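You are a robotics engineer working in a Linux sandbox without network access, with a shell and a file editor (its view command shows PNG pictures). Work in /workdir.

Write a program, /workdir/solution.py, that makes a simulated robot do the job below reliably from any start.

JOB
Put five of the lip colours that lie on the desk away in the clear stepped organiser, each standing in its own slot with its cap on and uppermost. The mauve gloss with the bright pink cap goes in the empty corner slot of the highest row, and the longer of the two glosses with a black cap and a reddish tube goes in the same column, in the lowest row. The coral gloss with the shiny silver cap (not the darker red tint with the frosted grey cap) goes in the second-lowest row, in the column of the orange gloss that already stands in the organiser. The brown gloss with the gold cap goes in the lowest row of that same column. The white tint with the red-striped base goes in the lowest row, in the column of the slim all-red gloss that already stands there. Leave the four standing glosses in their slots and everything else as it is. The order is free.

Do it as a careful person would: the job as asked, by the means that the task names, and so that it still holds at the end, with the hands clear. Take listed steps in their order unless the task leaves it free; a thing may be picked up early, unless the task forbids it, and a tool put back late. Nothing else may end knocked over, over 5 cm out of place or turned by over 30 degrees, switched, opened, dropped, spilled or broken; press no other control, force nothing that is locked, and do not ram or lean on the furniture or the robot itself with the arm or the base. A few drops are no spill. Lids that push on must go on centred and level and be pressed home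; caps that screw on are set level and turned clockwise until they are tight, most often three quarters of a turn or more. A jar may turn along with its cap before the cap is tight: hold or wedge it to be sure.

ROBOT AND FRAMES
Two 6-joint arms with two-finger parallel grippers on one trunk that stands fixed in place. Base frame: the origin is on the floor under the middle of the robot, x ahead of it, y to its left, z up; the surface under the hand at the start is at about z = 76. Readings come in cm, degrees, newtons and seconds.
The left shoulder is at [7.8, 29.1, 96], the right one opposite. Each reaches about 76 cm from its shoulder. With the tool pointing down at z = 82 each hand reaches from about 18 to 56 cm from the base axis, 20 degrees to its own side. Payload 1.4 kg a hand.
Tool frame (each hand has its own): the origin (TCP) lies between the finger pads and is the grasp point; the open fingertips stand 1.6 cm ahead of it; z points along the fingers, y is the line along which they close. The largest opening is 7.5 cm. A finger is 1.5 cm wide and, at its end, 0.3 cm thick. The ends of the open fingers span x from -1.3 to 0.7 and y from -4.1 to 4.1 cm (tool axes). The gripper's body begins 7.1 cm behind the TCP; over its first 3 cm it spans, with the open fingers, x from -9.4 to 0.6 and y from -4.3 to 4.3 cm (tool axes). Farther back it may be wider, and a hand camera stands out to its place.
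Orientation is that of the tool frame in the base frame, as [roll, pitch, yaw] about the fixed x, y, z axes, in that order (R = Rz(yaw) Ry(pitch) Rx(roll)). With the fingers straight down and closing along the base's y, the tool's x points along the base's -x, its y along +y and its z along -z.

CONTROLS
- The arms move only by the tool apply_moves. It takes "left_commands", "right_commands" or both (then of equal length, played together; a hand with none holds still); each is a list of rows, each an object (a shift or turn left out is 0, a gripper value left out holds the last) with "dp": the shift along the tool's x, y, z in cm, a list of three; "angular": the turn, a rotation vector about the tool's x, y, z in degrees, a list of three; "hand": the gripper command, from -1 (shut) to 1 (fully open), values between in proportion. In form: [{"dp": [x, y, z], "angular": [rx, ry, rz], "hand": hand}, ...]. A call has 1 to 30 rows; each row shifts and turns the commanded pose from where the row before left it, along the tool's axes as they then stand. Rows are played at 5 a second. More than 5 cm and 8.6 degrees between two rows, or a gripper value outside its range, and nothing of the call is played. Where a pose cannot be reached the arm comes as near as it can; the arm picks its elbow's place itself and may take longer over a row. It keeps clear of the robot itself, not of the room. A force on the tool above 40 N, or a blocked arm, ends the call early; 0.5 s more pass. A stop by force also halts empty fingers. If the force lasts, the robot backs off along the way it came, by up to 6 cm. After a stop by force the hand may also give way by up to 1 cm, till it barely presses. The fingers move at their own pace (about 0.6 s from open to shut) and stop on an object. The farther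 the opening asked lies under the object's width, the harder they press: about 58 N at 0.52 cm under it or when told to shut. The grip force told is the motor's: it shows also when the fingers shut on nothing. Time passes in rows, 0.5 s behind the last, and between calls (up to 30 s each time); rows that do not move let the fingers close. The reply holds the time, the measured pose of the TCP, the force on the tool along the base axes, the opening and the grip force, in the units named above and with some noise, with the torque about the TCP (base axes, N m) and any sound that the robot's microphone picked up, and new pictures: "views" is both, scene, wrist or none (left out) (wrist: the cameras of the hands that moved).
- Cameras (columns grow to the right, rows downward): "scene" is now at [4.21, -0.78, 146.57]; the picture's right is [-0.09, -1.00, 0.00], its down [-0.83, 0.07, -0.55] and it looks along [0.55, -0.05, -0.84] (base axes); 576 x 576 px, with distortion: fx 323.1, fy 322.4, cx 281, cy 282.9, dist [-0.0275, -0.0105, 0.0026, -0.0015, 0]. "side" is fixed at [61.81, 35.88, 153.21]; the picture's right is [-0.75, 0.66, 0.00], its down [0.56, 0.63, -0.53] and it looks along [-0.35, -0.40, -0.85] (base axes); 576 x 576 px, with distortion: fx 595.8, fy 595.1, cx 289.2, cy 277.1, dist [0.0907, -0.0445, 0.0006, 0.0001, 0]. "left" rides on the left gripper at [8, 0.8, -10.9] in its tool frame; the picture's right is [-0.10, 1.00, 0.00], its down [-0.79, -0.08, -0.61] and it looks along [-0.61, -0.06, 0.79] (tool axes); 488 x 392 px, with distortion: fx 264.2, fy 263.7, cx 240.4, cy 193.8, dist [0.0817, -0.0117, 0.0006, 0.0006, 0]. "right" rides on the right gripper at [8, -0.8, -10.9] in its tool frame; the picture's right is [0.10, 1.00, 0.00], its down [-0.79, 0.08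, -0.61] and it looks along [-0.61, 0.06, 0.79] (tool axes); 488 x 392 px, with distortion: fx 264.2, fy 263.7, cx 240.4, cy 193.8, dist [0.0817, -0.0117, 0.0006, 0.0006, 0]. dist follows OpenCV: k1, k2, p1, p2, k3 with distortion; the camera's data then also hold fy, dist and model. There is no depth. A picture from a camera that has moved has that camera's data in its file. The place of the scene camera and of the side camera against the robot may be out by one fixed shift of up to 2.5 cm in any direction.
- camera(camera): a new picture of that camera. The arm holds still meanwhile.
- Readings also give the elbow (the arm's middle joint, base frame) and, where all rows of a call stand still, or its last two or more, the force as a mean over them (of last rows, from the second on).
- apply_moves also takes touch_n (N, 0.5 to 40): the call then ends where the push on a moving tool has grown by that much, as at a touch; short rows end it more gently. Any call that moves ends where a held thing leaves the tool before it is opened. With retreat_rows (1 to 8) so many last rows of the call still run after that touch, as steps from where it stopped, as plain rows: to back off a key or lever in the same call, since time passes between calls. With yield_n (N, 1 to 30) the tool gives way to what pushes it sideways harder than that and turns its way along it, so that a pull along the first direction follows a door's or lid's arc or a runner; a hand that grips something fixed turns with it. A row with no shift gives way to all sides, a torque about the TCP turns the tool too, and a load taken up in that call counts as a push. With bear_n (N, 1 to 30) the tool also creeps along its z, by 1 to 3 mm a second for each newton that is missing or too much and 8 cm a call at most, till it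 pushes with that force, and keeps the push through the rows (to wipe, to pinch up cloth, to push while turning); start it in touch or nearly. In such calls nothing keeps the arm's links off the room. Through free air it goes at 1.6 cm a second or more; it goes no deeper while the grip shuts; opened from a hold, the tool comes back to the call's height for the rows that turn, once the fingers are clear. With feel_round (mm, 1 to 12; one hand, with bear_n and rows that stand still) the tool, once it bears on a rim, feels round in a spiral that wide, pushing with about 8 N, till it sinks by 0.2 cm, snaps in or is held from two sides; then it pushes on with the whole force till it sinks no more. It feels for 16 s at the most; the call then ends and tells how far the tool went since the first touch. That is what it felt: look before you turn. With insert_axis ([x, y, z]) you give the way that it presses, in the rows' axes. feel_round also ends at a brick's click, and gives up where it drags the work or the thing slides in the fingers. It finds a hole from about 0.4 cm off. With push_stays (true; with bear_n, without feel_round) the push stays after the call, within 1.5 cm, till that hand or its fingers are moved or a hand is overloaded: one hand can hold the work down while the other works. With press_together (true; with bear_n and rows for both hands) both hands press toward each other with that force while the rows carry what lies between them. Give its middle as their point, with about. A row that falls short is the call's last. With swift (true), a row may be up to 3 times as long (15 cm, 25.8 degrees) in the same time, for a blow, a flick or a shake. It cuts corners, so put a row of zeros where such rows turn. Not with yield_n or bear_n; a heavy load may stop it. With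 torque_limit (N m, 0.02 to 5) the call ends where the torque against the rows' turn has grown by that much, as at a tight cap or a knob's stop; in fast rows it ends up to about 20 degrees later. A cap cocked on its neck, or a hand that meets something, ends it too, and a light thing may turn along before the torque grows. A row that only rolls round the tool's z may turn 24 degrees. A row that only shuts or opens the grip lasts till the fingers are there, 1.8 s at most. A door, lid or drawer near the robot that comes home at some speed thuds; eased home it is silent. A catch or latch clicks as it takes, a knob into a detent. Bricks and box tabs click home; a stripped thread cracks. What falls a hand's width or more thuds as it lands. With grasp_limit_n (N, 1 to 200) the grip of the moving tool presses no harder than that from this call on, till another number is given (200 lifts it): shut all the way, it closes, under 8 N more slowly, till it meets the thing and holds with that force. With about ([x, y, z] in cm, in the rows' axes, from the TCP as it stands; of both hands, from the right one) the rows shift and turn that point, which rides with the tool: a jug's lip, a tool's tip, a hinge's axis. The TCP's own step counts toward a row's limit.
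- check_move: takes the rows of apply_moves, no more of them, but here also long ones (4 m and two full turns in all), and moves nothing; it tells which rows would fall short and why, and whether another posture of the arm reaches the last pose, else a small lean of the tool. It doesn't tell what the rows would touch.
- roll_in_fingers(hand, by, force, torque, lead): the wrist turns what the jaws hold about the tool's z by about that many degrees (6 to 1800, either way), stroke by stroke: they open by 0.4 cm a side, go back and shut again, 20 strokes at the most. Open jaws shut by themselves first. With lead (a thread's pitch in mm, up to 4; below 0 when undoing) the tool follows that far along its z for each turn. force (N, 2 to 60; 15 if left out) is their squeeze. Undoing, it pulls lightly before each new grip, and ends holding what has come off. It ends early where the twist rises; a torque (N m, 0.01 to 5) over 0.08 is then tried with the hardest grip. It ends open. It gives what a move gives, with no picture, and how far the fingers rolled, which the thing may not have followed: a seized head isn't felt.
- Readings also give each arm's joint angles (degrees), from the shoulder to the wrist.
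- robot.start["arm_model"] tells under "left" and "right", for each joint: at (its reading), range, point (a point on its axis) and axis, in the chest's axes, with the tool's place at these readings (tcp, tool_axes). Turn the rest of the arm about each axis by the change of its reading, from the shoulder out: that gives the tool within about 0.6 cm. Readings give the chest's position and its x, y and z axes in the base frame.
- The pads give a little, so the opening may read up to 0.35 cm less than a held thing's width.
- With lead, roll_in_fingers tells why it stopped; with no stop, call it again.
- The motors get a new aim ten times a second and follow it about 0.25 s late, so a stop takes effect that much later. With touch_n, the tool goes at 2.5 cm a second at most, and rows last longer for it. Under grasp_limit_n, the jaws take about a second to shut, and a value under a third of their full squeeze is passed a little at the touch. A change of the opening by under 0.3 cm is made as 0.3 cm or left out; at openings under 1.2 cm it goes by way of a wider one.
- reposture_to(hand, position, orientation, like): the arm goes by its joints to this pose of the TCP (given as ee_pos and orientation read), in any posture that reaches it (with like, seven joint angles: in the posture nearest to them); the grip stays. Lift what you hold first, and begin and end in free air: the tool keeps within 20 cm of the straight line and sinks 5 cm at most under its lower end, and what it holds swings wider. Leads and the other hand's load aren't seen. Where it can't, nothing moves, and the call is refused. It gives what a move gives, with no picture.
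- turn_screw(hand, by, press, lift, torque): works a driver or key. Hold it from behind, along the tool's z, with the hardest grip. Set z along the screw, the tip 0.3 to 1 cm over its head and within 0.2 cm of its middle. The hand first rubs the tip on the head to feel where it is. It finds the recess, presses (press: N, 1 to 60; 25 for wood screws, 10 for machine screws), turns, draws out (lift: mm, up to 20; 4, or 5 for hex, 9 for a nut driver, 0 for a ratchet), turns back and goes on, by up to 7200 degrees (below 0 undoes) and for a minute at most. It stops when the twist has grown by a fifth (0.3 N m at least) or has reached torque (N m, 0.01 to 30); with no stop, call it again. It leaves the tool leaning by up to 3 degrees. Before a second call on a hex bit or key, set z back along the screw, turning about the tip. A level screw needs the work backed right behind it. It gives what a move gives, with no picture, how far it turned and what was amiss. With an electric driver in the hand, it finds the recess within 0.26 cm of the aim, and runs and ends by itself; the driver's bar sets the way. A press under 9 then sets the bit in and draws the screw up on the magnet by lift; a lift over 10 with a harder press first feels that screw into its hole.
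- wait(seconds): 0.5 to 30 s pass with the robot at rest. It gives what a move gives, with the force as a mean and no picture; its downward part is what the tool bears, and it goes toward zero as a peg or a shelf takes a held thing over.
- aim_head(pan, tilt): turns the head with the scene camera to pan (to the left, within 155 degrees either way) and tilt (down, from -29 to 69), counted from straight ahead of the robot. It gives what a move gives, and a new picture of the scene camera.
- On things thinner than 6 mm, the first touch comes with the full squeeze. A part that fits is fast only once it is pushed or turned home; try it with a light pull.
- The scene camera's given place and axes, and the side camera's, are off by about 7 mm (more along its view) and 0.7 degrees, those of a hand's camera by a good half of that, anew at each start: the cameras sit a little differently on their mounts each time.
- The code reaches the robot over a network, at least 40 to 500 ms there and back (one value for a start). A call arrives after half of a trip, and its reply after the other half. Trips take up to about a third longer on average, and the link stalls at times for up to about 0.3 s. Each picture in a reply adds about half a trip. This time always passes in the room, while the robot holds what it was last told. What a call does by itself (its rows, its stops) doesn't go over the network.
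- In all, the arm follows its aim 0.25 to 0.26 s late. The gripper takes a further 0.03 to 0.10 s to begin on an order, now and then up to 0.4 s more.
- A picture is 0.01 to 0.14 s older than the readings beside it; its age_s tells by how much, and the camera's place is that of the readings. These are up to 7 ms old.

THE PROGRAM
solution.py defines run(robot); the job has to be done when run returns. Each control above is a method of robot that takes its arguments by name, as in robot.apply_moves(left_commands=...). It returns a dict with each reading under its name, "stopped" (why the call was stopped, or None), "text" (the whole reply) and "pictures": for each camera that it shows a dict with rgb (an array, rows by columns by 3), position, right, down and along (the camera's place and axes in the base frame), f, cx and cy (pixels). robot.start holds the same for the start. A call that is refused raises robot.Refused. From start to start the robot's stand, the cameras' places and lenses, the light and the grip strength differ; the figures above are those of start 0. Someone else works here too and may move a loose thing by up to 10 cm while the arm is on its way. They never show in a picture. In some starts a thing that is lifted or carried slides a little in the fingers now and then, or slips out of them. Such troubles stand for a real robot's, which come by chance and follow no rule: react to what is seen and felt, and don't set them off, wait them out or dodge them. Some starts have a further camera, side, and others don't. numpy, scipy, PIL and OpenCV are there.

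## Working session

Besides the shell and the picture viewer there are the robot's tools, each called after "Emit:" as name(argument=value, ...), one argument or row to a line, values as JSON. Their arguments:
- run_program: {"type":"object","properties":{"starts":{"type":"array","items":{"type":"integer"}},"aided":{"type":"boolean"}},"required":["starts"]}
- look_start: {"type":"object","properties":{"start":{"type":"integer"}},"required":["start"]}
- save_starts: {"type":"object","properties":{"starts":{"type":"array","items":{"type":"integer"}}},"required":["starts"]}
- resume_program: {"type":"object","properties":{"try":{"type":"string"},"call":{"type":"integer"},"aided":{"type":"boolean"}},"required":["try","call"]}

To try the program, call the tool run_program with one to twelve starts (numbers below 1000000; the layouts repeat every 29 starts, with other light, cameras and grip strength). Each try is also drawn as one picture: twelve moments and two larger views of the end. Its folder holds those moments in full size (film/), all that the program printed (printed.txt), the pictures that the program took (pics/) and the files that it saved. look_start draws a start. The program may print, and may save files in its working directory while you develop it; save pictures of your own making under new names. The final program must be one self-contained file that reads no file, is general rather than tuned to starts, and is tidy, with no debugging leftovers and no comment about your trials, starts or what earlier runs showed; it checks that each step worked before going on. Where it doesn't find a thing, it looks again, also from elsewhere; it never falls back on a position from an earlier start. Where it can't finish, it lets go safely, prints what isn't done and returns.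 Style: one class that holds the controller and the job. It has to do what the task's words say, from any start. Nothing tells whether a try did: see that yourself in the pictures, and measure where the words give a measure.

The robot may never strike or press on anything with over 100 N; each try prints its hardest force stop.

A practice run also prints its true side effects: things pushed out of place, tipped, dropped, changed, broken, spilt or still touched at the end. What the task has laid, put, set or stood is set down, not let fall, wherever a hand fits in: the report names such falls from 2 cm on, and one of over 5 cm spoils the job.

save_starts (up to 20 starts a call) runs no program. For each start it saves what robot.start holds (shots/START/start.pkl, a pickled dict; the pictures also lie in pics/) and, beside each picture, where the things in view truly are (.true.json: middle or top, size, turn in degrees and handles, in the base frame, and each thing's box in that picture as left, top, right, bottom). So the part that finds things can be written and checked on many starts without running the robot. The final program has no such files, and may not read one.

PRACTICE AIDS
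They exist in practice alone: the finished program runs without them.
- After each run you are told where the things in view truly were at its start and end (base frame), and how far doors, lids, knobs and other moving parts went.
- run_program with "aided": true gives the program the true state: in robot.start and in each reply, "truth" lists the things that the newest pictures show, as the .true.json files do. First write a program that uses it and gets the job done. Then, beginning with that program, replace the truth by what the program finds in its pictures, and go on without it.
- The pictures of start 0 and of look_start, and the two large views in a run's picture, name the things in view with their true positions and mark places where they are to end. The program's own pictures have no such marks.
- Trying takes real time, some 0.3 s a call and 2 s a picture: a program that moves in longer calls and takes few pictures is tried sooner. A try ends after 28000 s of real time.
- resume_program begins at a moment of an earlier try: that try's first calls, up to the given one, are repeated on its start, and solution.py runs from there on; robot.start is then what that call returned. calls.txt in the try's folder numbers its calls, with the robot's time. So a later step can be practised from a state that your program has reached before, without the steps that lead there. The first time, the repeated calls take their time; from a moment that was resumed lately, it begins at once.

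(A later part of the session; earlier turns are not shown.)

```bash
        self.learn(gap, 0.15)
        self.taken_from[hand] = self.tool_pose(hand)
        self.lift(hand, 2.5)
        if not self.holds(hand, gloss):
            raise Setback(f"the fingers missed the {gloss.name}")
        return held

    def lay_down(self, hand, gloss, pose):
        """Bring the held tube down on the desk with the tool in this pose, and let go of it."""
        self.move(hand, shift(2.5 * UP) @ pose, pace=2.0)
        self.settle(hand, shift(1.2 * UP) @ pose)
        self.touch_down(hand)
        self.set_fingers(hand, 2 * gloss.radius + 1.0)
        self.lift(hand, 4.0, 1.5)

    def slanted_grip(self, hand, gloss):
        """The grip, as slanted as the arm's reach allows, with which the tube can be stood in its slot."""
        tube = lying_tube(gloss, self.state[DESK] * UP + gloss.radius * UP, 0.0)
        for slant in np.radians(range(35, 21, -2)):
            grip = Grip(gloss.grip, np.pi / 2 + slant, 0.0, 0.0)
            held = carry(np.linalg.inv(self.grip_pose(gloss, tube, grip)), tube)
            if self.can_insert(hand, gloss, held, 6):
                return grip
        return None

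    def is_ready(self, hand, gloss, tube, grip):
        """Whether the slanted grip is in reach here, with bare desk under the gripper's low body."""
        if not self.reaches(hand, gloss, tube, grip):
            return False
        return self.clearance(carry(self.grip_pose(gloss, tube, grip), UNDERSIDE), gloss).min() > 1.5

    def upright_grips(self, gloss, tube):
        """Grips from above, those first that have room for the fingers and tilt the least."""
        def cost(grip):
            fingers = carry(self.grip_pose(gloss, tube, grip), fingertips(2 * gloss.radius + 1.8))
            cramped = max(0.0, 1.0 - self.clearance(fingers, gloss).min())
            return cramped + abs(grip.dip - np.pi / 2) + 2 * abs(grip.lean) + 0.05 * abs(grip.along - gloss.length / 2)

        return sorted(itertools.starmap(Grip, itertools.product(
            gloss.length / 2 + np.array([0, -1.5, 1.5]), np.radians([90, 80, 70, 60]), (0.0, np.pi),
            np.radians([0, -10, 10, -20, 20]))), key=cost)

    def spots(self, hand, gloss):
        """Tubes lying on bare desk, those first that lie best for this hand's slanted grip."""
        places = np.array(list(itertools.product(range(26, 47, 4), range(-33, 40, 4), range(-130, 230, 20))), float)
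        places = places[np.linalg.norm((places - [30, 27, 50]) / [1, 1, 3], axis=1).argsort()]
        places *= [1, SIDE[hand], SIDE[hand]]
        tubes = np.array([lying_tube(gloss, np.array([x, y, self.state[DESK] + gloss.radius]), np.radians(yaw))
                          for x, y, yaw in places])
        return tubes[self.clearance(np.linspace(tubes[:, 0], tubes[:, 1], 5), gloss).min(0) > 3.5]

    def lay_out(self, placer, gloss, tube, slanted):
        """Move the tube to a spot where it is ready for the slanted grip, or else toward one."""
        ways = [(hand, grip) for grip in self.upright_grips(gloss, tube) for hand in (placer, OTHER[placer])
                if self.reaches(hand, gloss, tube, grip)]
        ways = sorted(ways[:8], key=lambda way: way[0] != placer)
        spots = self.spots(placer, gloss)
        ready = [spot for spot in spots[:60] if self.is_ready(placer, gloss, spot, slanted)]
        for (hand, grip), spot in itertools.chain(itertools.product(ways, ready),
                                                  ((way, spot) for spot in spots for way in ways)):
            if self.reaches(hand, gloss, spot, grip):
                self.park(OTHER[hand])
                self.pick(hand, gloss, tube, grip)
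                self.lay_down(hand, gloss, self.grip_pose(gloss, spot, grip))
                return spot
        raise Setback(f"the {gloss.name} is out of reach")

    # ------------------------------------------------------------ putting in

    def slot_floor(self, gloss):
        return carry(self.rack_pose(), slot_floor(*self.slots[gloss]))

    def rim_heights(self, gloss):
        """How far the slot's front and back rims stand above its floor."""
        row = self.slots[gloss][0]
        return RIM_Z[row:row + 2] - FLOOR_Z[row]

    def standing_pose(self, hand, gloss, held, height):
        """Tool pose that holds the tube upright with its bottom this high over its slot's floor."""
        bottom, axis = self.slot_floor(gloss) + height * UP, axis_of(held)
        axes = tool_axes(yaw_of(bottom - self.arms[hand].points[0]), np.arctan2(-axis[2], -axis[0]))
        axes = rot(np.cross(axes @ axis, UP)) @ axes
        return make_pose(axes, bottom - axes @ held[0])

    def hover_pose(self, hand, gloss, held):
        return self.standing_pose(hand, gloss, held, self.rim_heights(gloss)[1] + HOVER)

    def can_insert(self, hand, gloss, held, spare):
        """Whether the arm reaches all the way down, with its camera above the things on the desk."""
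        high, low = self.hover_pose(hand, gloss, held), self.standing_pose(hand, gloss, held, 0.0)
        return self.room(hand, high, low) > spare and (low @ self.mounts[hand])[2, 3] > self.state[DESK] + 4.5

    def bottom_miss(self, hand, gloss, held):
        """From the middle of the slot's floor to the held tube's bottom."""
        return carry(self.tool_pose(hand), held[0]) - self.slot_floor(gloss)

    def watch(self, hand, gloss):
        """Bring this hand's camera to where it sees the slot from the side, and keep its picture."""
        self.travel(hand, self.viewpoint(hand, self.slot_floor(gloss) + 3.0 * UP, 48, 30, 29))
        self.backdrop = self.from_rack(hand, self.see_organiser(hand))

    def shows_in_slot(self, view, gloss):
        return standing_evidence([toned(view)], gloss, [self.slots[gloss]])[0] > 0.3

    def sight_held(self, hand, gloss, held):
        """The held tube in the tool's frame, as its own hand's camera and the watching one see it."""
        axis = axis_of(held)
        pivot, across = (PAD - held[0]) @ axis, unit(np.cross([0, 1, 0], axis))
        expected = make_pose(np.c_[across, np.cross(axis, across), axis], held[0] + pivot * axis)
        for _ in range(2):
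            side, own = self.see_organiser(OTHER[hand]), self.picture(hand)
            if not self.holds(hand, gloss):
                raise Setback(f"the {gloss.name} has slipped out of the fingers")
            self.register(hand, own)
            tool = np.linalg.inv(self.rack_pose()) @ self.tool_pose(hand)
            views = [toned(self.from_rack(hand, own)),
                     isolated(self.from_rack(OTHER[hand], side), self.backdrop, carry(tool, held[0]))]
            tube, evidence = find_upright(views, gloss, tool @ expected, pivot, SLIP_SPREAD, self.random)
            if evidence.min() > 0.18:
                return carry(np.linalg.inv(tool), tube)
        raise Setback(f"the {gloss.name} is not to be seen between the fingers")

    def line_up(self, hand, gloss, held):
        """Hold the tube upright over its slot, as both hands see it; gives the tube in the tool's frame."""
        for _ in range(4):
            held = self.sight_held(hand, gloss, held)
            if not self.can_insert(hand, gloss, held, 2):
                raise Setback(f"the {gloss.name} has slid too far in the fingers")
            hover = self.hover_pose(hand, gloss, held)
            if np.abs(carry(hover, held) - carry(self.tool_pose(hand), held))[:, :2].max() < 0.7:
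                return held
            self.settle(hand, hover, held[0])
        raise Setback(f"the {gloss.name} would not line up with its slot")

    def lower(self, hand, gloss, held, height, patience):
        """Steer the tube's bottom down to this height over the floor; False if something holds it up."""
        stalled = 0
        while (miss := self.bottom_miss(hand, gloss, held))[2] > height + 0.1:
            step = min(0.4, miss[2] - height + 0.05)
            self.steer(hand, held[0], np.r_[-0.6 * miss[:2], -step])
            stalled = max(0, stalled + step - (miss - self.bottom_miss(hand, gloss, held))[2] - 0.03)
            if stalled > patience:
                return False
        return True

    def insert(self, hand, gloss, held):
        """Carry the held tube to its slot and lower it to the slot's floor."""
        front, back = self.rim_heights(gloss)
        hover = self.hover_pose(hand, gloss, held)
        self.move(hand, shift(1.5 * UP - 6.0 * heading(yaw_of(hover[:3, 2]))) @ hover, pace=2.0)
        self.register(hand, self.picture(hand))
        self.move(hand, self.hover_pose(hand, gloss, held), pace=1.5)
        for _ in range(4):
            held = self.line_up(hand, gloss, held)
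            self.lower(hand, gloss, held, back + 0.6, 2.5)
            held = self.sight_held(hand, gloss, held)
            centred = np.linalg.norm(self.bottom_miss(hand, gloss, held)[:2]) < 0.45
            if centred and self.lower(hand, gloss, held, front - 0.9, 0.7):
                self.lower(hand, gloss, held, 0.0, 0.4)
                return
            self.expect_nudge()
            self.lift(hand, back + HOVER + 0.5 - self.bottom_miss(hand, gloss, held)[2])
        raise Setback(f"the {gloss.name} would not go into its slot")

    def let_go(self, hand, gloss):
        self.set_fingers(hand, 2 * gloss.radius + 1.0)
        pose = self.tool_pose(hand)
        back = -heading(yaw_of(pose[:3, 2]))
        self.move(hand, shift(3.0 * back + 1.0 * UP) @ pose, shift(8.0 * back + 6.0 * UP) @ pose, pace=1.0)
        self.expect_nudge()

    # ------------------------------------------------------------ the job

    def choose_hand(self, gloss):
        """The hand that comes at the slot from outside the organiser, if it reaches, and its slanted grip."""
        leftward = self.slot_floor(gloss)[1] + 3 * slot_floor(*self.slots[gloss])[1]
        for hand in HANDS if leftward > 0 else HANDS[::-1]:
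            if grip := self.slanted_grip(hand, gloss):
                return hand, grip
        raise Setback(f"the slot for the {gloss.name} is out of reach")

    def is_put_away(self, gloss):
        hand, _ = self.choose_hand(gloss)
        self.park(hand)
        self.watch(OTHER[hand], gloss)
        return self.shows_in_slot(self.backdrop, gloss)

    def attempt(self, gloss):
        """Find the gloss, lay it ready, take it at a slant and stand it in its slot."""
        tube = self.surveyed = self.find(gloss)
        hand, grip = self.choose_hand(gloss)
        for _ in range(3):
            if not self.is_ready(hand, gloss, tube, grip):
                tube = self.lay_out(hand, gloss, tube, grip)
        if not self.is_ready(hand, gloss, tube, grip):
            raise Setback(f"there is no room to take the {gloss.name} at a slant")
        self.watch(OTHER[hand], gloss)
        self.insert(hand, gloss, self.pick(hand, gloss, tube, grip))
        self.let_go(hand, gloss)
        if not self.shows_in_slot(self.from_rack(OTHER[hand], self.see_organiser(OTHER[hand])), gloss):
            raise Setback(f"the {gloss.name} does not show in its slot")

    def free(self, hand, gloss):
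        """Draw the hand up and back, and lay a tube that it still holds where that was taken."""
        if self.opening(hand) > FULL_OPENING - 1:
            return
        pose = self.tool_pose(hand)
        if pose[2, 2] > -0.9 and pose[2, 0] < 0:
            raised = shift(max(2.0, self.state[DESK] + 16 - pose[2, 3]) * UP) @ pose
            self.move(hand, raised, shift(-6.0 * heading(yaw_of(pose[:3, 2]))) @ raised, pace=1.5)
        else:
            self.lift(hand, 3.0, 1.5)
        if self.holds(hand, gloss):
            self.move(hand, shift(6.0 * UP) @ self.taken_from[hand], pace=2.0)
            self.lay_down(hand, gloss, self.taken_from[hand])
        self.set_fingers(hand, FULL_OPENING)

    def persist(self, step, tries):
        """Do step(count) till it passes without a setback; False if it never does."""
        for count in range(tries):
            try:
                step(count)
                return True
            except Setback as setback:
                print(f"Setback: {setback}.")
        return False

    def put_away(self, gloss):
        def step(count):
            for hand in HANDS:
                self.free(hand, gloss)
            if not self.located:
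                self.locate_organiser()
            if not (count and self.is_put_away(gloss)):
                self.attempt(gloss)

        done = self.persist(step, 8)
        if not done:
            for hand in HANDS:
                self.persist(lambda _: self.free(hand, gloss), 3)
        return done

    def run(self):
        for hand in HANDS:
            self.persist(lambda _: self.calibrate_mount(hand), 2)
        undone = [gloss.name for gloss in GLOSSES if not self.put_away(gloss)]
        self.persist(lambda _: self.park(*HANDS), 3)
        print("Not put away: " + "; ".join(undone) if undone else "All five lip colours stand in their slots.")


def run(robot):
    LipColourJob(robot).run()
E
python - <<'E'
s=open('/workdir/dev/devwrap.py').read()
a=s.index("    def register(s"); b=s.index("    def touch_down")
s=s[:a]+'''    def register(s, camera, view, first=False):
        g = s.from_rack(camera, view); t = time.time(); ok = super().register(camera, view, first); w = s.from_rack(camera, view)
        s.say(f'  pic{len(s.shots) - 1} reg', camera, 'first' if first else '', ok, np.round(rim_evidence(w, curvature(view)), 2), 'd', carry(np.linalg.inv(w.pose), RIM_MIDDLE) - carry(np.linalg.inv(g.pose), RIM_MIDDLE),
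              np.degrees(rotvec(np.linalg.inv(g.pose) @ w.pose)), 'rack', s.state[RACK] * [1, 1, 57.3], '%.2f' % s.state[DESK],
              *(['off', np.degrees(s.state[OFFSETS[camera]]), 'sway', s.state[SWAY[camera]] * np.repeat([57.3, 1], 3)] if camera in HANDS else [s.state[HEAD] * np.repeat([57.3, 1], 3)]), '%.1fs' % (time.time() - t))
        for shot in s.shots[::-1]:
            if shot['cam'] == camera:
                s.note(shot, registered=ok); break
        return ok

    def spot(s, view, gloss, allowed):
        tube, e = super().spot(view, gloss, allowed); t = s.true_tube(gloss); s.shots[-1].update(kind='survey' if s.shots[-1]['cam'] == 'scene' else 'down', found=tube, evidence=e)
        s.say(f'  pic{len(s.shots) - 1} spot', s.shots[-1]['cam'], 'e %.2f' % e, tube.mean(0), 'yaw %.0f' % np.degrees(yaw_of(axis_of(tube))), '' if t is None else f'err {(tube - t)[:, :2].ravel()}')
        return tube, e

    def sight_held(s, hand, gloss, held):
        new = super().sight_held(hand, gloss, held); t = s.true_tube(gloss)
        for shot in s.shots[-2:]: shot.update(kind='held', holder=hand, held=held, found=new)
        est = carry(np.linalg.inv(s.rack_pose()) @ s.tool_pose(hand), new)
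        s.say('  held e', EVID[-1], new.ravel(), 'moved', (new - held)[0], 'turn %.1f' % np.degrees(np.cross(axis_of(held), axis_of(new))[1]), 'miss', est[0] - slot_floor(*s.slots[gloss]), 'lean', np.degrees(axis_of(est))[:2],
              '' if t is None or s.rack_true is None else f'err {(est - carry(np.linalg.inv(s.rack_true), t))[0]}')
        return new

    def shows_in_slot(s, view, gloss):
        s.say('  in slot %.2f' % standing_evidence([toned(view)], gloss, [s.slots[gloss]])[0]); return super().shows_in_slot(view, gloss)

    def choose_slots(s, views):
        super().choose_slots(views); s.say('  slots', list(s.slots.values()))

    def persist(s, step, tries):
        def logged(count):
            try: step(count)
            except Setback as e:
                s.quiet = False; s.say('\\n!!!!! setback', e, f'#{s.robot.n}'); raise
        return super().persist(logged, tries)

'''+s[b:]
a=s.index("    def recover(s"); b=s.index("    def settle")
s=s[:a]+s[b:]
s=s.replace("class Spy:",'''EVID, _find_upright = [], find_upright


def find_upright(*a):
    tube, e = _find_upright(*a); EVID.append(e); return tube, e


class Spy:''')
s=s.replace("            if name == 'camera':","            if name == 'aim_head':\n                k = dict(camera='scene')\n            if name in ('camera', 'aim_head'):")
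open('/workdir/dev/devwrap.py','w').write(s)
E
dev/build.sh dev; python -m pyflakes dev/core.py 2>/dev/null | head; awk 'length>120' dev/core.py
```

```text
1360 solution.py
    stances = np.array([[0.25 * foot, 0.25 * foot + gloss.length * unit(UP + 0.06 * lean)] for foot in ring for lean in ring])
            return not first and np.linalg.norm(carry(guess.pose @ np.linalg.inv(fit.pose), RIM_MIDDLE) - RIM_MIDDLE) > 1.4
```

```bash
cd /workdir; ls; ls dev; wc -l dev/p*.py solution.py; ls runs
```

```text
dev
pics
runs
shots
solution.py
start0
viz
base.py
build.sh
core.py
devwrap.py
e1.py
e2.py
fits.pkl
kin.py
lib.py
mont.py
obs.pkl
ov_aided.py
ov_creep.py
ov_fric.py
ov_touch.py
p1_geom.py
p2_rack.py
p3_tubes.py
p4_job.py
sheet.py
show.py
summ.py
t1.py
t10.py
t11.py
t12.py
t13.py
t2.py
t3.py
t4.py
t5.py
t6.py
t7.py
t8.py
t9.py
v1.py
v2.py
v3.py
v4.py
v5.py
v6.py
v7.py
v8.py
vis.py
   276 dev/p1_geom.py
   136 dev/p2_rack.py
   172 dev/p3_tubes.py
   631 dev/p4_job.py
  1360 solution.py
  2575 total
003_start0
004_start0
004_start1
004_start2
004_start3
005_start0
006_start0
006_start2
007_start3
008_start0
009_start0
009_start3
010_start1
010_start2
010_start4
010_start7
011_start2
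011_start3
```

```bash
cd /workdir; cat dev/p1_geom.py dev/p2_rack.py
```

```text
"""Put five lip colours away, cap uppermost, in their slots of the clear stepped organiser.

Lengths are in cm and angles in radians unless a name or call says degrees.
A pose is a 4x4 matrix; a tube is the 2x3 array of its bottom and top points.
"""
import itertools
from collections import namedtuple

import cv2
import numpy as np
from numpy.lib.stride_tricks import sliding_window_view
from scipy.optimize import least_squares
from scipy.spatial.transform import Rotation

UP = np.array([0.0, 0.0, 1.0])
HANDS = ("left", "right")
SIDE = {"left": 1, "right": -1}
OTHER = {"left": "right", "right": "left"}

# A band is a stretch of a tube, counted from its bottom, with its tone against the desk (brightness,
# red over green, blue over green) and how much that varies. A gloss is gripped so far from its bottom.
Band = namedtuple("Band", "start end radius tone spread")
Gloss = namedtuple("Gloss", "name length radius grip body cap")
PINK = Gloss("mauve gloss with the pink cap", 12.4, 0.70, 6.6,
             Band(0.1, 8.4, 0.64, (0.52, 0.18, 0.02), (0.14, 0.055, 0.04)),
             Band(8.5, 12.3, 0.67, (0.96, 0.27, 0.09), (0.18, 0.07, 0.05)))
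LONG_RED = Gloss("long gloss with the black cap", 10.0, 0.80, 7.1,
                 Band(0.5, 5.75, 0.67, (0.61, 0.35, -0.02), (0.15, 0.09, 0.04)),
                 Band(5.8, 9.9, 0.78, (0.26, 0.04, -0.06), (0.16, 0.07, 0.10)))
CORAL = Gloss("coral gloss with the silver cap", 10.0, 0.75, 6.9,
              Band(0.6, 5.3, 0.61, (0.69, 0.43, -0.06), (0.17, 0.10, 0.04)),
              Band(5.35, 9.95, 0.73, (0.93, 0.04, -0.03), (0.25, 0.05, 0.04)))
BROWN = Gloss("brown gloss with the gold cap", 7.8, 0.82, 6.1,
              Band(0.0, 4.2, 0.78, (0.45, 0.10, -0.09), (0.16, 0.04, 0.045)),
              Band(4.2, 7.75, 0.80, (0.60, 0.16, -0.44), (0.22, 0.06, 0.12)))
WHITE = Gloss("white tint with the striped base", 7.6, 0.90, 5.9,
              Band(0.25, 2.55, 0.88, (0.85, 0.48, -0.06), (0.22, 0.24, 0.04)),
              Band(2.6, 7.55, 0.88, (1.04, 0.00, -0.02), (0.18, 0.04, 0.04)))
GLOSSES = (PINK, LONG_RED, CORAL, BROWN, WHITE)
ORANGE = Gloss("orange gloss", 11.9, 0.75, None,
               Band(0.3, 7.8, 0.70, (0.68, 0.25, -0.15), (0.14, 0.05, 0.04)),
               Band(7.9, 11.9, 0.72, (0.80, 0.18, -0.20), (0.22, 0.05, 0.05)))
ALL_RED = Gloss("slim all-red gloss", 11.8, 0.60, None,
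                Band(0.2, 7.7, 0.56, (0.42, 0.48, -0.01), (0.10, 0.10, 0.04)),
                Band(7.8, 11.8, 0.58, (0.48, 1.00, -0.11), (0.12, 0.18, 0.06)))
ANY_TUBE = Gloss("tube of any colour", 8.0, 0.70, None,
                 Band(0.5, 4.0, 0.70, (0, 0, 0), (9, 9, 9)),
                 Band(4.0, 8.0, 0.70, (0, 0, 0), (9, 9, 9)))

# The organiser in its own frame: x from the lowest row to the highest, z up from the desk.
PITCH = 2.5
WALL_X = np.array([-5.04, -2.5, 0.0, 2.5, 5.05])
WALL_Y = PITCH * np.arange(3, -4, -1)
RIM_Z = np.array([2.5, 3.49, 4.51, 5.53, 6.26])
FLOOR_Z = np.array([0.3, 1.1, 1.9, 2.7])
ROWS, COLUMNS = len(WALL_X) - 1, len(WALL_Y) - 1
SLOTS = list(np.ndindex(ROWS, COLUMNS))

# What the running estimate holds: each arm's joint offsets and the sway (turn, shift) of its tool
# that they leave unexplained, the head camera's error (turn, shift), the organiser's x, y and yaw,
# and the desk's height.
OFFSETS = {"left": slice(0, 6), "right": slice(6, 12)}
SWAY = {"left": slice(12, 18), "right": slice(18, 24)}
HEAD, RACK, DESK = slice(24, 30), slice(30, 33), 33
OFFSET_SPREAD = np.radians([0.6, 3.0, 5.0, 4.0, 1.5, 3.5])
SWAY_SPREAD = np.repeat([0.008, 0.15], 3)
HEAD_SPREAD = np.repeat([0.013, 1.6], 3)
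RACK_SPREAD, RACK_NUDGE = np.array([2.0, 1.6, 0.03]), np.array([0.3, 0.3, 0.015])
DESK_HEIGHT, DESK_SPREAD = 76.0, 0.3

# The gripper: where in its tool frame it holds a tube, its opening and its force in N.
PAD = np.array([0.0, 0.0, 1.0])
FULL_OPENING, GRIP_FORCE = 7.5, 45
UNDERSIDE = np.array([[x, y, z] for y in (-4, 0, 4)
                      for x, z in ((0, 1), (-3, -2), (-6, -5), (-9.4, -7.1), (-9.4, -10))])
# How far a held tube may be from where it is expected: its tilts, and its shifts across, between
# and along the fingers' pads.
SLIP_SPREAD = np.array([0.02, 0.15, 0.25, 0.25, 0.8])
STILL = {"dp": [0, 0, 0]}
LOOK_HEIGHTS, HOVER = (7.5, 3.0), 2.2

Arm = namedtuple("Arm", "at limits points axes tool wrist links sign zero")
Grip = namedtuple("Grip", "along dip turn lean")
View = namedtuple("View", "rgb pose focal centre dist")


# ---------------------------------------------------------------- geometry

def unit(v):
    return v / np.maximum(np.linalg.norm(v, axis=-1, keepdims=True), 1e-12)


def rot(vector):
    return cv2.Rodrigues(np.asarray(vector, float))[0]


def rotvec(matrix):
    return Rotation.from_matrix(matrix[:3, :3]).as_rotvec()


def heading(yaw):
    return np.array([np.cos(yaw), np.sin(yaw), 0.0])


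def make_pose(axes, position):
    pose = np.eye(4)
    pose[:3, :3], pose[:3, 3] = axes, position
    return pose


def shift(vector):
    return make_pose(np.eye(3), vector)


def nudge(turn_and_shift):
    return make_pose(rot(turn_and_shift[:3]), turn_and_shift[3:])


def turn_about(vector, point):
    axes = rot(vector)
    return make_pose(axes, point - axes @ point)


def carry(pose, points):
    return np.asarray(points, float) @ pose[:3, :3].T + pose[:3, 3]


def tool_axes(yaw, dip):
    """Fingers pointing along yaw and dip below level, closing level, camera underneath."""
    z = np.cos(dip) * heading(yaw) - np.sin(dip) * UP
    x = -np.sin(dip) * heading(yaw) - np.cos(dip) * UP
    return np.c_[x, np.cross(z, x), z]


def between(start, goal, share):
    turn = rotvec(start[:3, :3].T @ goal[:3, :3])
    return make_pose(start[:3, :3] @ rot(share * turn), start[:3, 3] + share * (goal[:3, 3] - start[:3, 3]))


def yaw_of(vector):
    return np.arctan2(vector[1], vector[0])


def axis_of(tube):
    return unit(tube[1] - tube[0])


def lying_tube(gloss, middle, yaw):
    return middle + np.outer([-0.5, 0.5], gloss.length * heading(yaw))


def fingertips(opening):
    """The corners of the two fingers' ends, those on the camera's side first."""
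    return np.array([[x, side * (opening / 2 + 0.2), 1.55] for x in (0.62, -0.5) for side in (-1, 1)])


# ---------------------------------------------------------------- arm kinematics

def build_arm(model, chest):
    used = [i for i, (low, high) in enumerate(model["range"]) if high > low]
    points = carry(chest, np.array(model["point"])[used])
    axes = unit(np.array(model["axis"])[used]) @ chest[:3, :3].T
    tool = chest @ make_pose(rot(rotvec(np.array(model["tool_axes"]).T)), model["tcp"])
    wrist = points[5] + axes[5] * ((points[4] - points[5]) @ axes[5])
    links = np.linalg.norm(np.diff([*points[1:4], wrist], axis=0), axis=1)
    sign = np.sign([axes[0, 2], 1, 1, 1, axes[4] @ np.cross(tool[:3, 2], axes[1]), axes[5] @ tool[:3, 2]])
    arm = Arm(np.radians(model["at"])[used], np.radians(model["range"])[used], points, axes, tool,
              carry(np.linalg.inv(tool), wrist), links, sign, np.zeros(6))
    return arm._replace(zero=arm.at - inverse(arm, tool))


def forward(arm, joints):
    pose = np.eye(4)
    for point, axis, angle in zip(arm.points, arm.axes, joints - arm.at):
        pose = pose @ turn_about(axis * angle, point)
    return pose @ arm.tool


def inverse(arm, pose):
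    """Elbow-up joint angles for a tool pose; the elbow comes out straight if it is too far."""
    wrist = carry(pose, arm.wrist) - arm.points[0]
    yaw = yaw_of(wrist)
    out, across = heading(yaw), heading(yaw + np.pi / 2)
    x, z = pose[:3, 0], pose[:3, 2]
    dip = np.arctan2(-z[2], z @ out)
    upper, fore, last = arm.links
    shoulder = arm.points[1] - arm.points[0]
    far = wrist @ out - np.hypot(*shoulder[:2]) - last * np.cos(dip)
    high = wrist[2] - shoulder[2] + last * np.sin(dip)
    bend = np.arccos(np.clip((far ** 2 + high ** 2 - upper ** 2 - fore ** 2) / (2 * upper * fore), -1, 1))
    lift = -np.arctan2(high, far) - np.arctan2(fore * np.sin(bend), upper + fore * np.cos(bend))
    level = -np.sin(dip) * out - np.cos(dip) * UP
    roll = np.arctan2(x @ np.cross(z, level), x @ level)
    side = np.arcsin(np.clip(z @ across, -1, 1))
    return arm.zero + arm.sign * np.array([yaw, lift, bend, dip - lift - bend, side, roll])


def room_left(arm, joints):
    """Degrees to the nearest joint limit or to an almost straight elbow."""
    stretch = joints[2] - arm.zero[2] - np.radians(14)
    return np.degrees(min(stretch, *(joints - arm.limits[:, 0]), *(arm.limits[:, 1] - joints)))


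def rows_between(start, goal):
    """Rows that take the command from one pose to another, within the limits of a row."""
    whole = np.linalg.inv(start) @ goal
    count = int(max(np.linalg.norm(whole[:3, 3]) / 4.8, np.linalg.norm(rotvec(whole)) / 0.145)) + 1
    poses = [between(start, goal, share) for share in np.linspace(0, 1, count + 1)]
    steps = [np.linalg.inv(before) @ after for before, after in zip(poses, poses[1:])]
    return [{"dp": step[:3, 3].tolist(), "angular": np.degrees(rotvec(step)).tolist()} for step in steps]


# ---------------------------------------------------------------- cameras

def view_of(picture):
    axes = rot(rotvec(np.c_[picture["right"], picture["down"], picture["along"]]))
    return View(np.asarray(picture["rgb"], np.float32), make_pose(axes, picture["position"]),
                np.array([picture["f"], picture.get("fy", picture["f"])]),
                np.array([picture["cx"], picture["cy"]]), np.array(picture.get("dist", np.zeros(5))))


def distort(view, flat):
    x, y = flat[..., 0], flat[..., 1]
    k1, k2, p1, p2, k3 = view.dist
    r2 = np.minimum(x * x + y * y, 2.5)
    gain = 1 + r2 * (k1 + r2 * (k2 + r2 * k3))
    return np.stack([x * gain + 2 * p1 * x * y + p2 * (r2 + 2 * x * x),
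                     y * gain + 2 * p2 * x * y + p1 * (r2 + 2 * y * y)], -1)


def project(view, points):
    local = (points - view.pose[:3, 3]) @ view.pose[:3, :3]
    return distort(view, local[..., :2] / np.maximum(local[..., 2:], 0.1)) * view.focal + view.centre


def rays(view, pixels):
    seen = (np.asarray(pixels, float) - view.centre) / view.focal
    flat = seen.copy()
    for _ in range(8):
        flat += seen - distort(view, flat)
    return unit(np.concatenate([flat, np.ones_like(flat[..., :1])], -1)) @ view.pose[:3, :3].T


def in_picture(view, pixels, margin=3):
    return ((pixels > margin) & (pixels < np.array(view.rgb.shape[1::-1]) - 1 - margin)).all(-1)


def sample(image, pixels):
    """The image between its pixels; zero outside it."""
    flat = np.asarray(pixels, np.float32).reshape(-1, 2)
    width = min(len(flat), 4096)
    rows = np.pad(flat, ((0, -len(flat) % width), (0, 0))).reshape(-1, width, 2)
    values = cv2.remap(image, rows, None, cv2.INTER_LINEAR).reshape(-1, *image.shape[2:])
    return values[:len(flat)].reshape(pixels.shape[:-1] + image.shape[2:])


def blur(image, sigma):
    return cv2.GaussianBlur(image, (0, 0), sigma)


def jacobian(function, x, step=1e-4):
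    value = function(x)
    return value, np.stack([(function(x + step * e) - value) / step for e in np.eye(len(x))], -1)


def find_fingertip(view, expected, half=45, zoom=4):
    """Pixel of the point of the dark blade that reaches up into the picture near the expected pixel."""
    left, top = np.round(expected).astype(int) - half
    window = blur(view.rgb.mean(2), 0.7)[top:top + 3 * half, left:left + 2 * half]
    window = cv2.resize(window, None, fx=zoom, fy=zoom, interpolation=cv2.INTER_CUBIC)
    level = (np.percentile(window[-30 * zoom:], 15) + np.percentile(window[:50 * zoom], 60)) / 2
    _, labels, stats, _ = cv2.connectedComponentsWithStats((window < level).astype(np.uint8))
    blade = labels == 1 + stats[1:, cv2.CC_STAT_AREA].argmax()
    row = blade.any(1).argmax()
    column = np.nonzero(blade[row:row + 10])[1].mean()
    return np.array([left, top]) + (np.array([column, row]) + 0.5) / zoom - 0.5


# ---------------------------------------------------------------- seeing the organiser

def rim_model():
    """Points along the organiser's bright edges, their directions, and which of them are real.

    The others continue the grid by one slot all round, where nothing should be seen.
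    """
    xs = np.r_[WALL_X[0] - PITCH, WALL_X, WALL_X[-1] + PITCH]
    ys = np.r_[WALL_Y[0] + PITCH, WALL_Y, WALL_Y[-1] - PITCH]
    zs = np.r_[2 * RIM_Z[0] - RIM_Z[1], RIM_Z, RIM_Z[-1] + 1]
    edges = []
    for i, j in itertools.product(range(len(xs)), range(len(ys))):
        corner = np.array([xs[i], ys[j], zs[i]])
        on_row, on_column = 0 < i <= len(WALL_X), 0 < j <= len(WALL_Y)
        if on_column and i <= len(WALL_X):
            edges.append((corner, [xs[i + 1], ys[j], zs[i + 1]], 0 < i <= ROWS))
        if 0 < i <= ROWS and j <= len(WALL_Y):
            edges.append((corner, [xs[i], ys[j + 1], zs[i]], 0 < j <= COLUMNS))
        if on_row and j in (1, len(WALL_Y)):
            edges.append((corner, corner - 2.5 * UP, True))
    starts, ends, real = (np.array(part) for part in zip(*edges))
    points = starts[:, None] + np.array([0.25, 0.5, 0.75])[:, None] * (ends - starts)[:, None]
    return points.reshape(-1, 3), unit(ends - starts).repeat(3, 0), real.repeat(3)


RIM_POINTS, RIM_DIRECTIONS, RIM_REAL = rim_model()
RIM_MIDDLE = RIM_POINTS[RIM_REAL].mean(0)
LOOSE_FIT, CLOSE_FIT = (0.1, 2.0), (0.02, 0.4)


def slot_floor(row, column):
    return np.array([WALL_X[row:row + 2].mean(), WALL_Y[column:column + 2].mean(), FLOOR_Z[row]])


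def curvature(view):
    """Second derivatives of the picture's brightness, in which thin bright lines stand out."""
    grey = blur(np.log(view.rgb.mean(2) + 20), 1.1)
    return -np.dstack([cv2.Sobel(grey, -1, 2, 0, ksize=1), cv2.Sobel(grey, -1, 1, 1, ksize=1) / 4,
                       cv2.Sobel(grey, -1, 0, 2, ksize=1)]) / 0.016


def rim_pixels(view, which=RIM_REAL):
    """Pixels and line normals of the rim points, for a view placed in the organiser's frame."""
    pixels = project(view, RIM_POINTS[which])
    along = unit(project(view, RIM_POINTS[which] + 0.1 * RIM_DIRECTIONS[which]) - pixels)
    return pixels, along[:, ::-1] * [-1, 1]


def line_strength(curves, pixels, normals):
    along = normals[..., ::-1] * [-1, 1]
    mean = sum(sample(curves, pixels + step * along) for step in (-2, 0, 2)) / 3
    nx, ny = normals[..., 0], normals[..., 1]
    return mean[..., 0] * nx * nx + 2 * mean[..., 1] * nx * ny + mean[..., 2] * ny * ny


def nearest_rims(view, curves, reach):
    """For each rim point the pixel of the bright line nearby, the line's normal and a weight."""
    pixels, normals = rim_pixels(view)
    steps = np.arange(-reach, reach + 0.1, 0.5)
    strength = line_strength(curves, pixels[:, None] + steps[:, None] * normals[:, None], normals[:, None])
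    strength = np.minimum(strength, 3 + 0.1 * strength) * np.exp(-0.25 * (steps / reach) ** 2)
    best = np.clip(strength.argmax(1), 1, len(steps) - 2)
    before, peak, after = (strength[np.arange(len(best)), best + k] for k in (-1, 0, 1))
    offset = steps[best] + np.clip(0.25 * (before - after) / np.minimum(before - 2 * peak + after, -1e-6), -0.5, 0.5)
    return pixels + offset[:, None] * normals, normals, np.clip(peak, 0, 1) * in_picture(view, pixels)


def rim_misses(view, found):
    pixels, normals, _ = found
    return ((project(view, RIM_POINTS[RIM_REAL]) - pixels) * normals).sum(1)


def fit_rims(view, curves, reaches, spread):
    """Move the view, by about spread (turn, shift), until the rims lie on the picture's lines."""
    def moved(x):
        return view._replace(pose=view.pose @ nudge(x))

    x, stiffness = np.zeros(6), np.repeat(spread, 3) ** -2.0
    for reach in reaches:
        found = nearest_rims(moved(x), curves, reach)
        for _ in range(3):
            miss, slope = jacobian(lambda x: rim_misses(moved(x), found), x)
            weight = found[2] / (1 + (4 * miss / reach) ** 2)
            x = x - np.linalg.solve(slope.T @ (slope * weight[:, None]) + np.diag(stiffness),
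                                    slope.T @ (weight * miss) + stiffness * x)
    return moved(x)


def rim_evidence(view, curves):
    """Evidence that the organiser is where this view puts it, and the share of its visible rims that show."""
    pixels, normals = rim_pixels(view, slice(None))
    shown = np.clip(line_strength(curves, pixels, normals), -1, 1).reshape(-1, 3).mean(1)
    grey = view.rgb.mean(2)
    visible = in_picture(view, pixels) & (sample(grey, pixels) > 0.45 * np.percentile(grey, 75))
    visible, real = visible.reshape(-1, 3).all(1), RIM_REAL[::3]
    inside, outside = shown[visible & real], shown[visible & ~real]
    evidence = (inside - 0.3).sum() - np.maximum(outside - 0.3, 0).sum()
    return evidence / real.sum(), inside.sum() / max(len(inside), 4)


def search_rims(views, curves, window, spread, merit):
    """The fit of the rims with the most merit that starts from any of these guesses at one picture's view."""
    across, skew = (curves[..., 0] - curves[..., 2]) / 2, curves[..., 1]
    size = np.hypot(across, skew) + 1e-6
    strength = np.clip((curves[..., 0] + curves[..., 2]) / 2 + size, 0, 1) * np.minimum(size, 0.5)
    lines = blur(np.dstack([across, skew]) * (strength / size)[..., None], 1.2)
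    lines = np.pad(lines, ((window,) * 2, (window,) * 2, (0, 0)))
    windows = sliding_window_view(lines, (2 * window + 1,) * 2, (0, 1))[..., ::2, ::2]
    guesses = []
    for view in views:
        pixels, normals = rim_pixels(view)
        seen = in_picture(view, pixels)
        (u, v), (nx, ny) = np.round(pixels[seen]).astype(int).T, normals[seen].T
        weights = np.c_[nx * nx - ny * ny, 2 * nx * ny].astype(np.float32)
        match = np.tensordot(weights, windows[v, u], 2)
        offset = 2 * np.array(np.unravel_index(match.argmax(), match.shape))[::-1] - window
        guesses.append((match.max(), project(view, RIM_MIDDLE), offset, view))
    guesses.sort(key=lambda guess: -guess[0])
    fits, tried = [fit_rims(views[0], curves, (7, 5, 4, 3, 2), spread)], []
    for _, middle, offset, view in guesses:
        if len(tried) < 8 and all(np.linalg.norm(middle + offset - other) > 4 for other in tried):
            tried.append(middle + offset)
            turn = np.cross(rays(view, view.centre + offset), rays(view, view.centre))
            aimed = view._replace(pose=turn_about(turn, view.pose[:3, 3]) @ view.pose)
            fits.append(fit_rims(aimed, curves, (5, 4, 3, 2, 2), spread))
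    best = max(fits, key=merit)
    for _ in range(4):
        steps = [(PITCH * i, PITCH * j, i) for i in (-1, 0, 1) for j in (-1, 0, 1) if i or j]
        fits = [fit_rims(best._replace(pose=shift(step) @ best.pose), curves, (3, 2, 2), spread) for step in steps]
        rival = max(fits, key=merit)
        if merit(rival) <= merit(best):
            break
        best = rival
    return best
```

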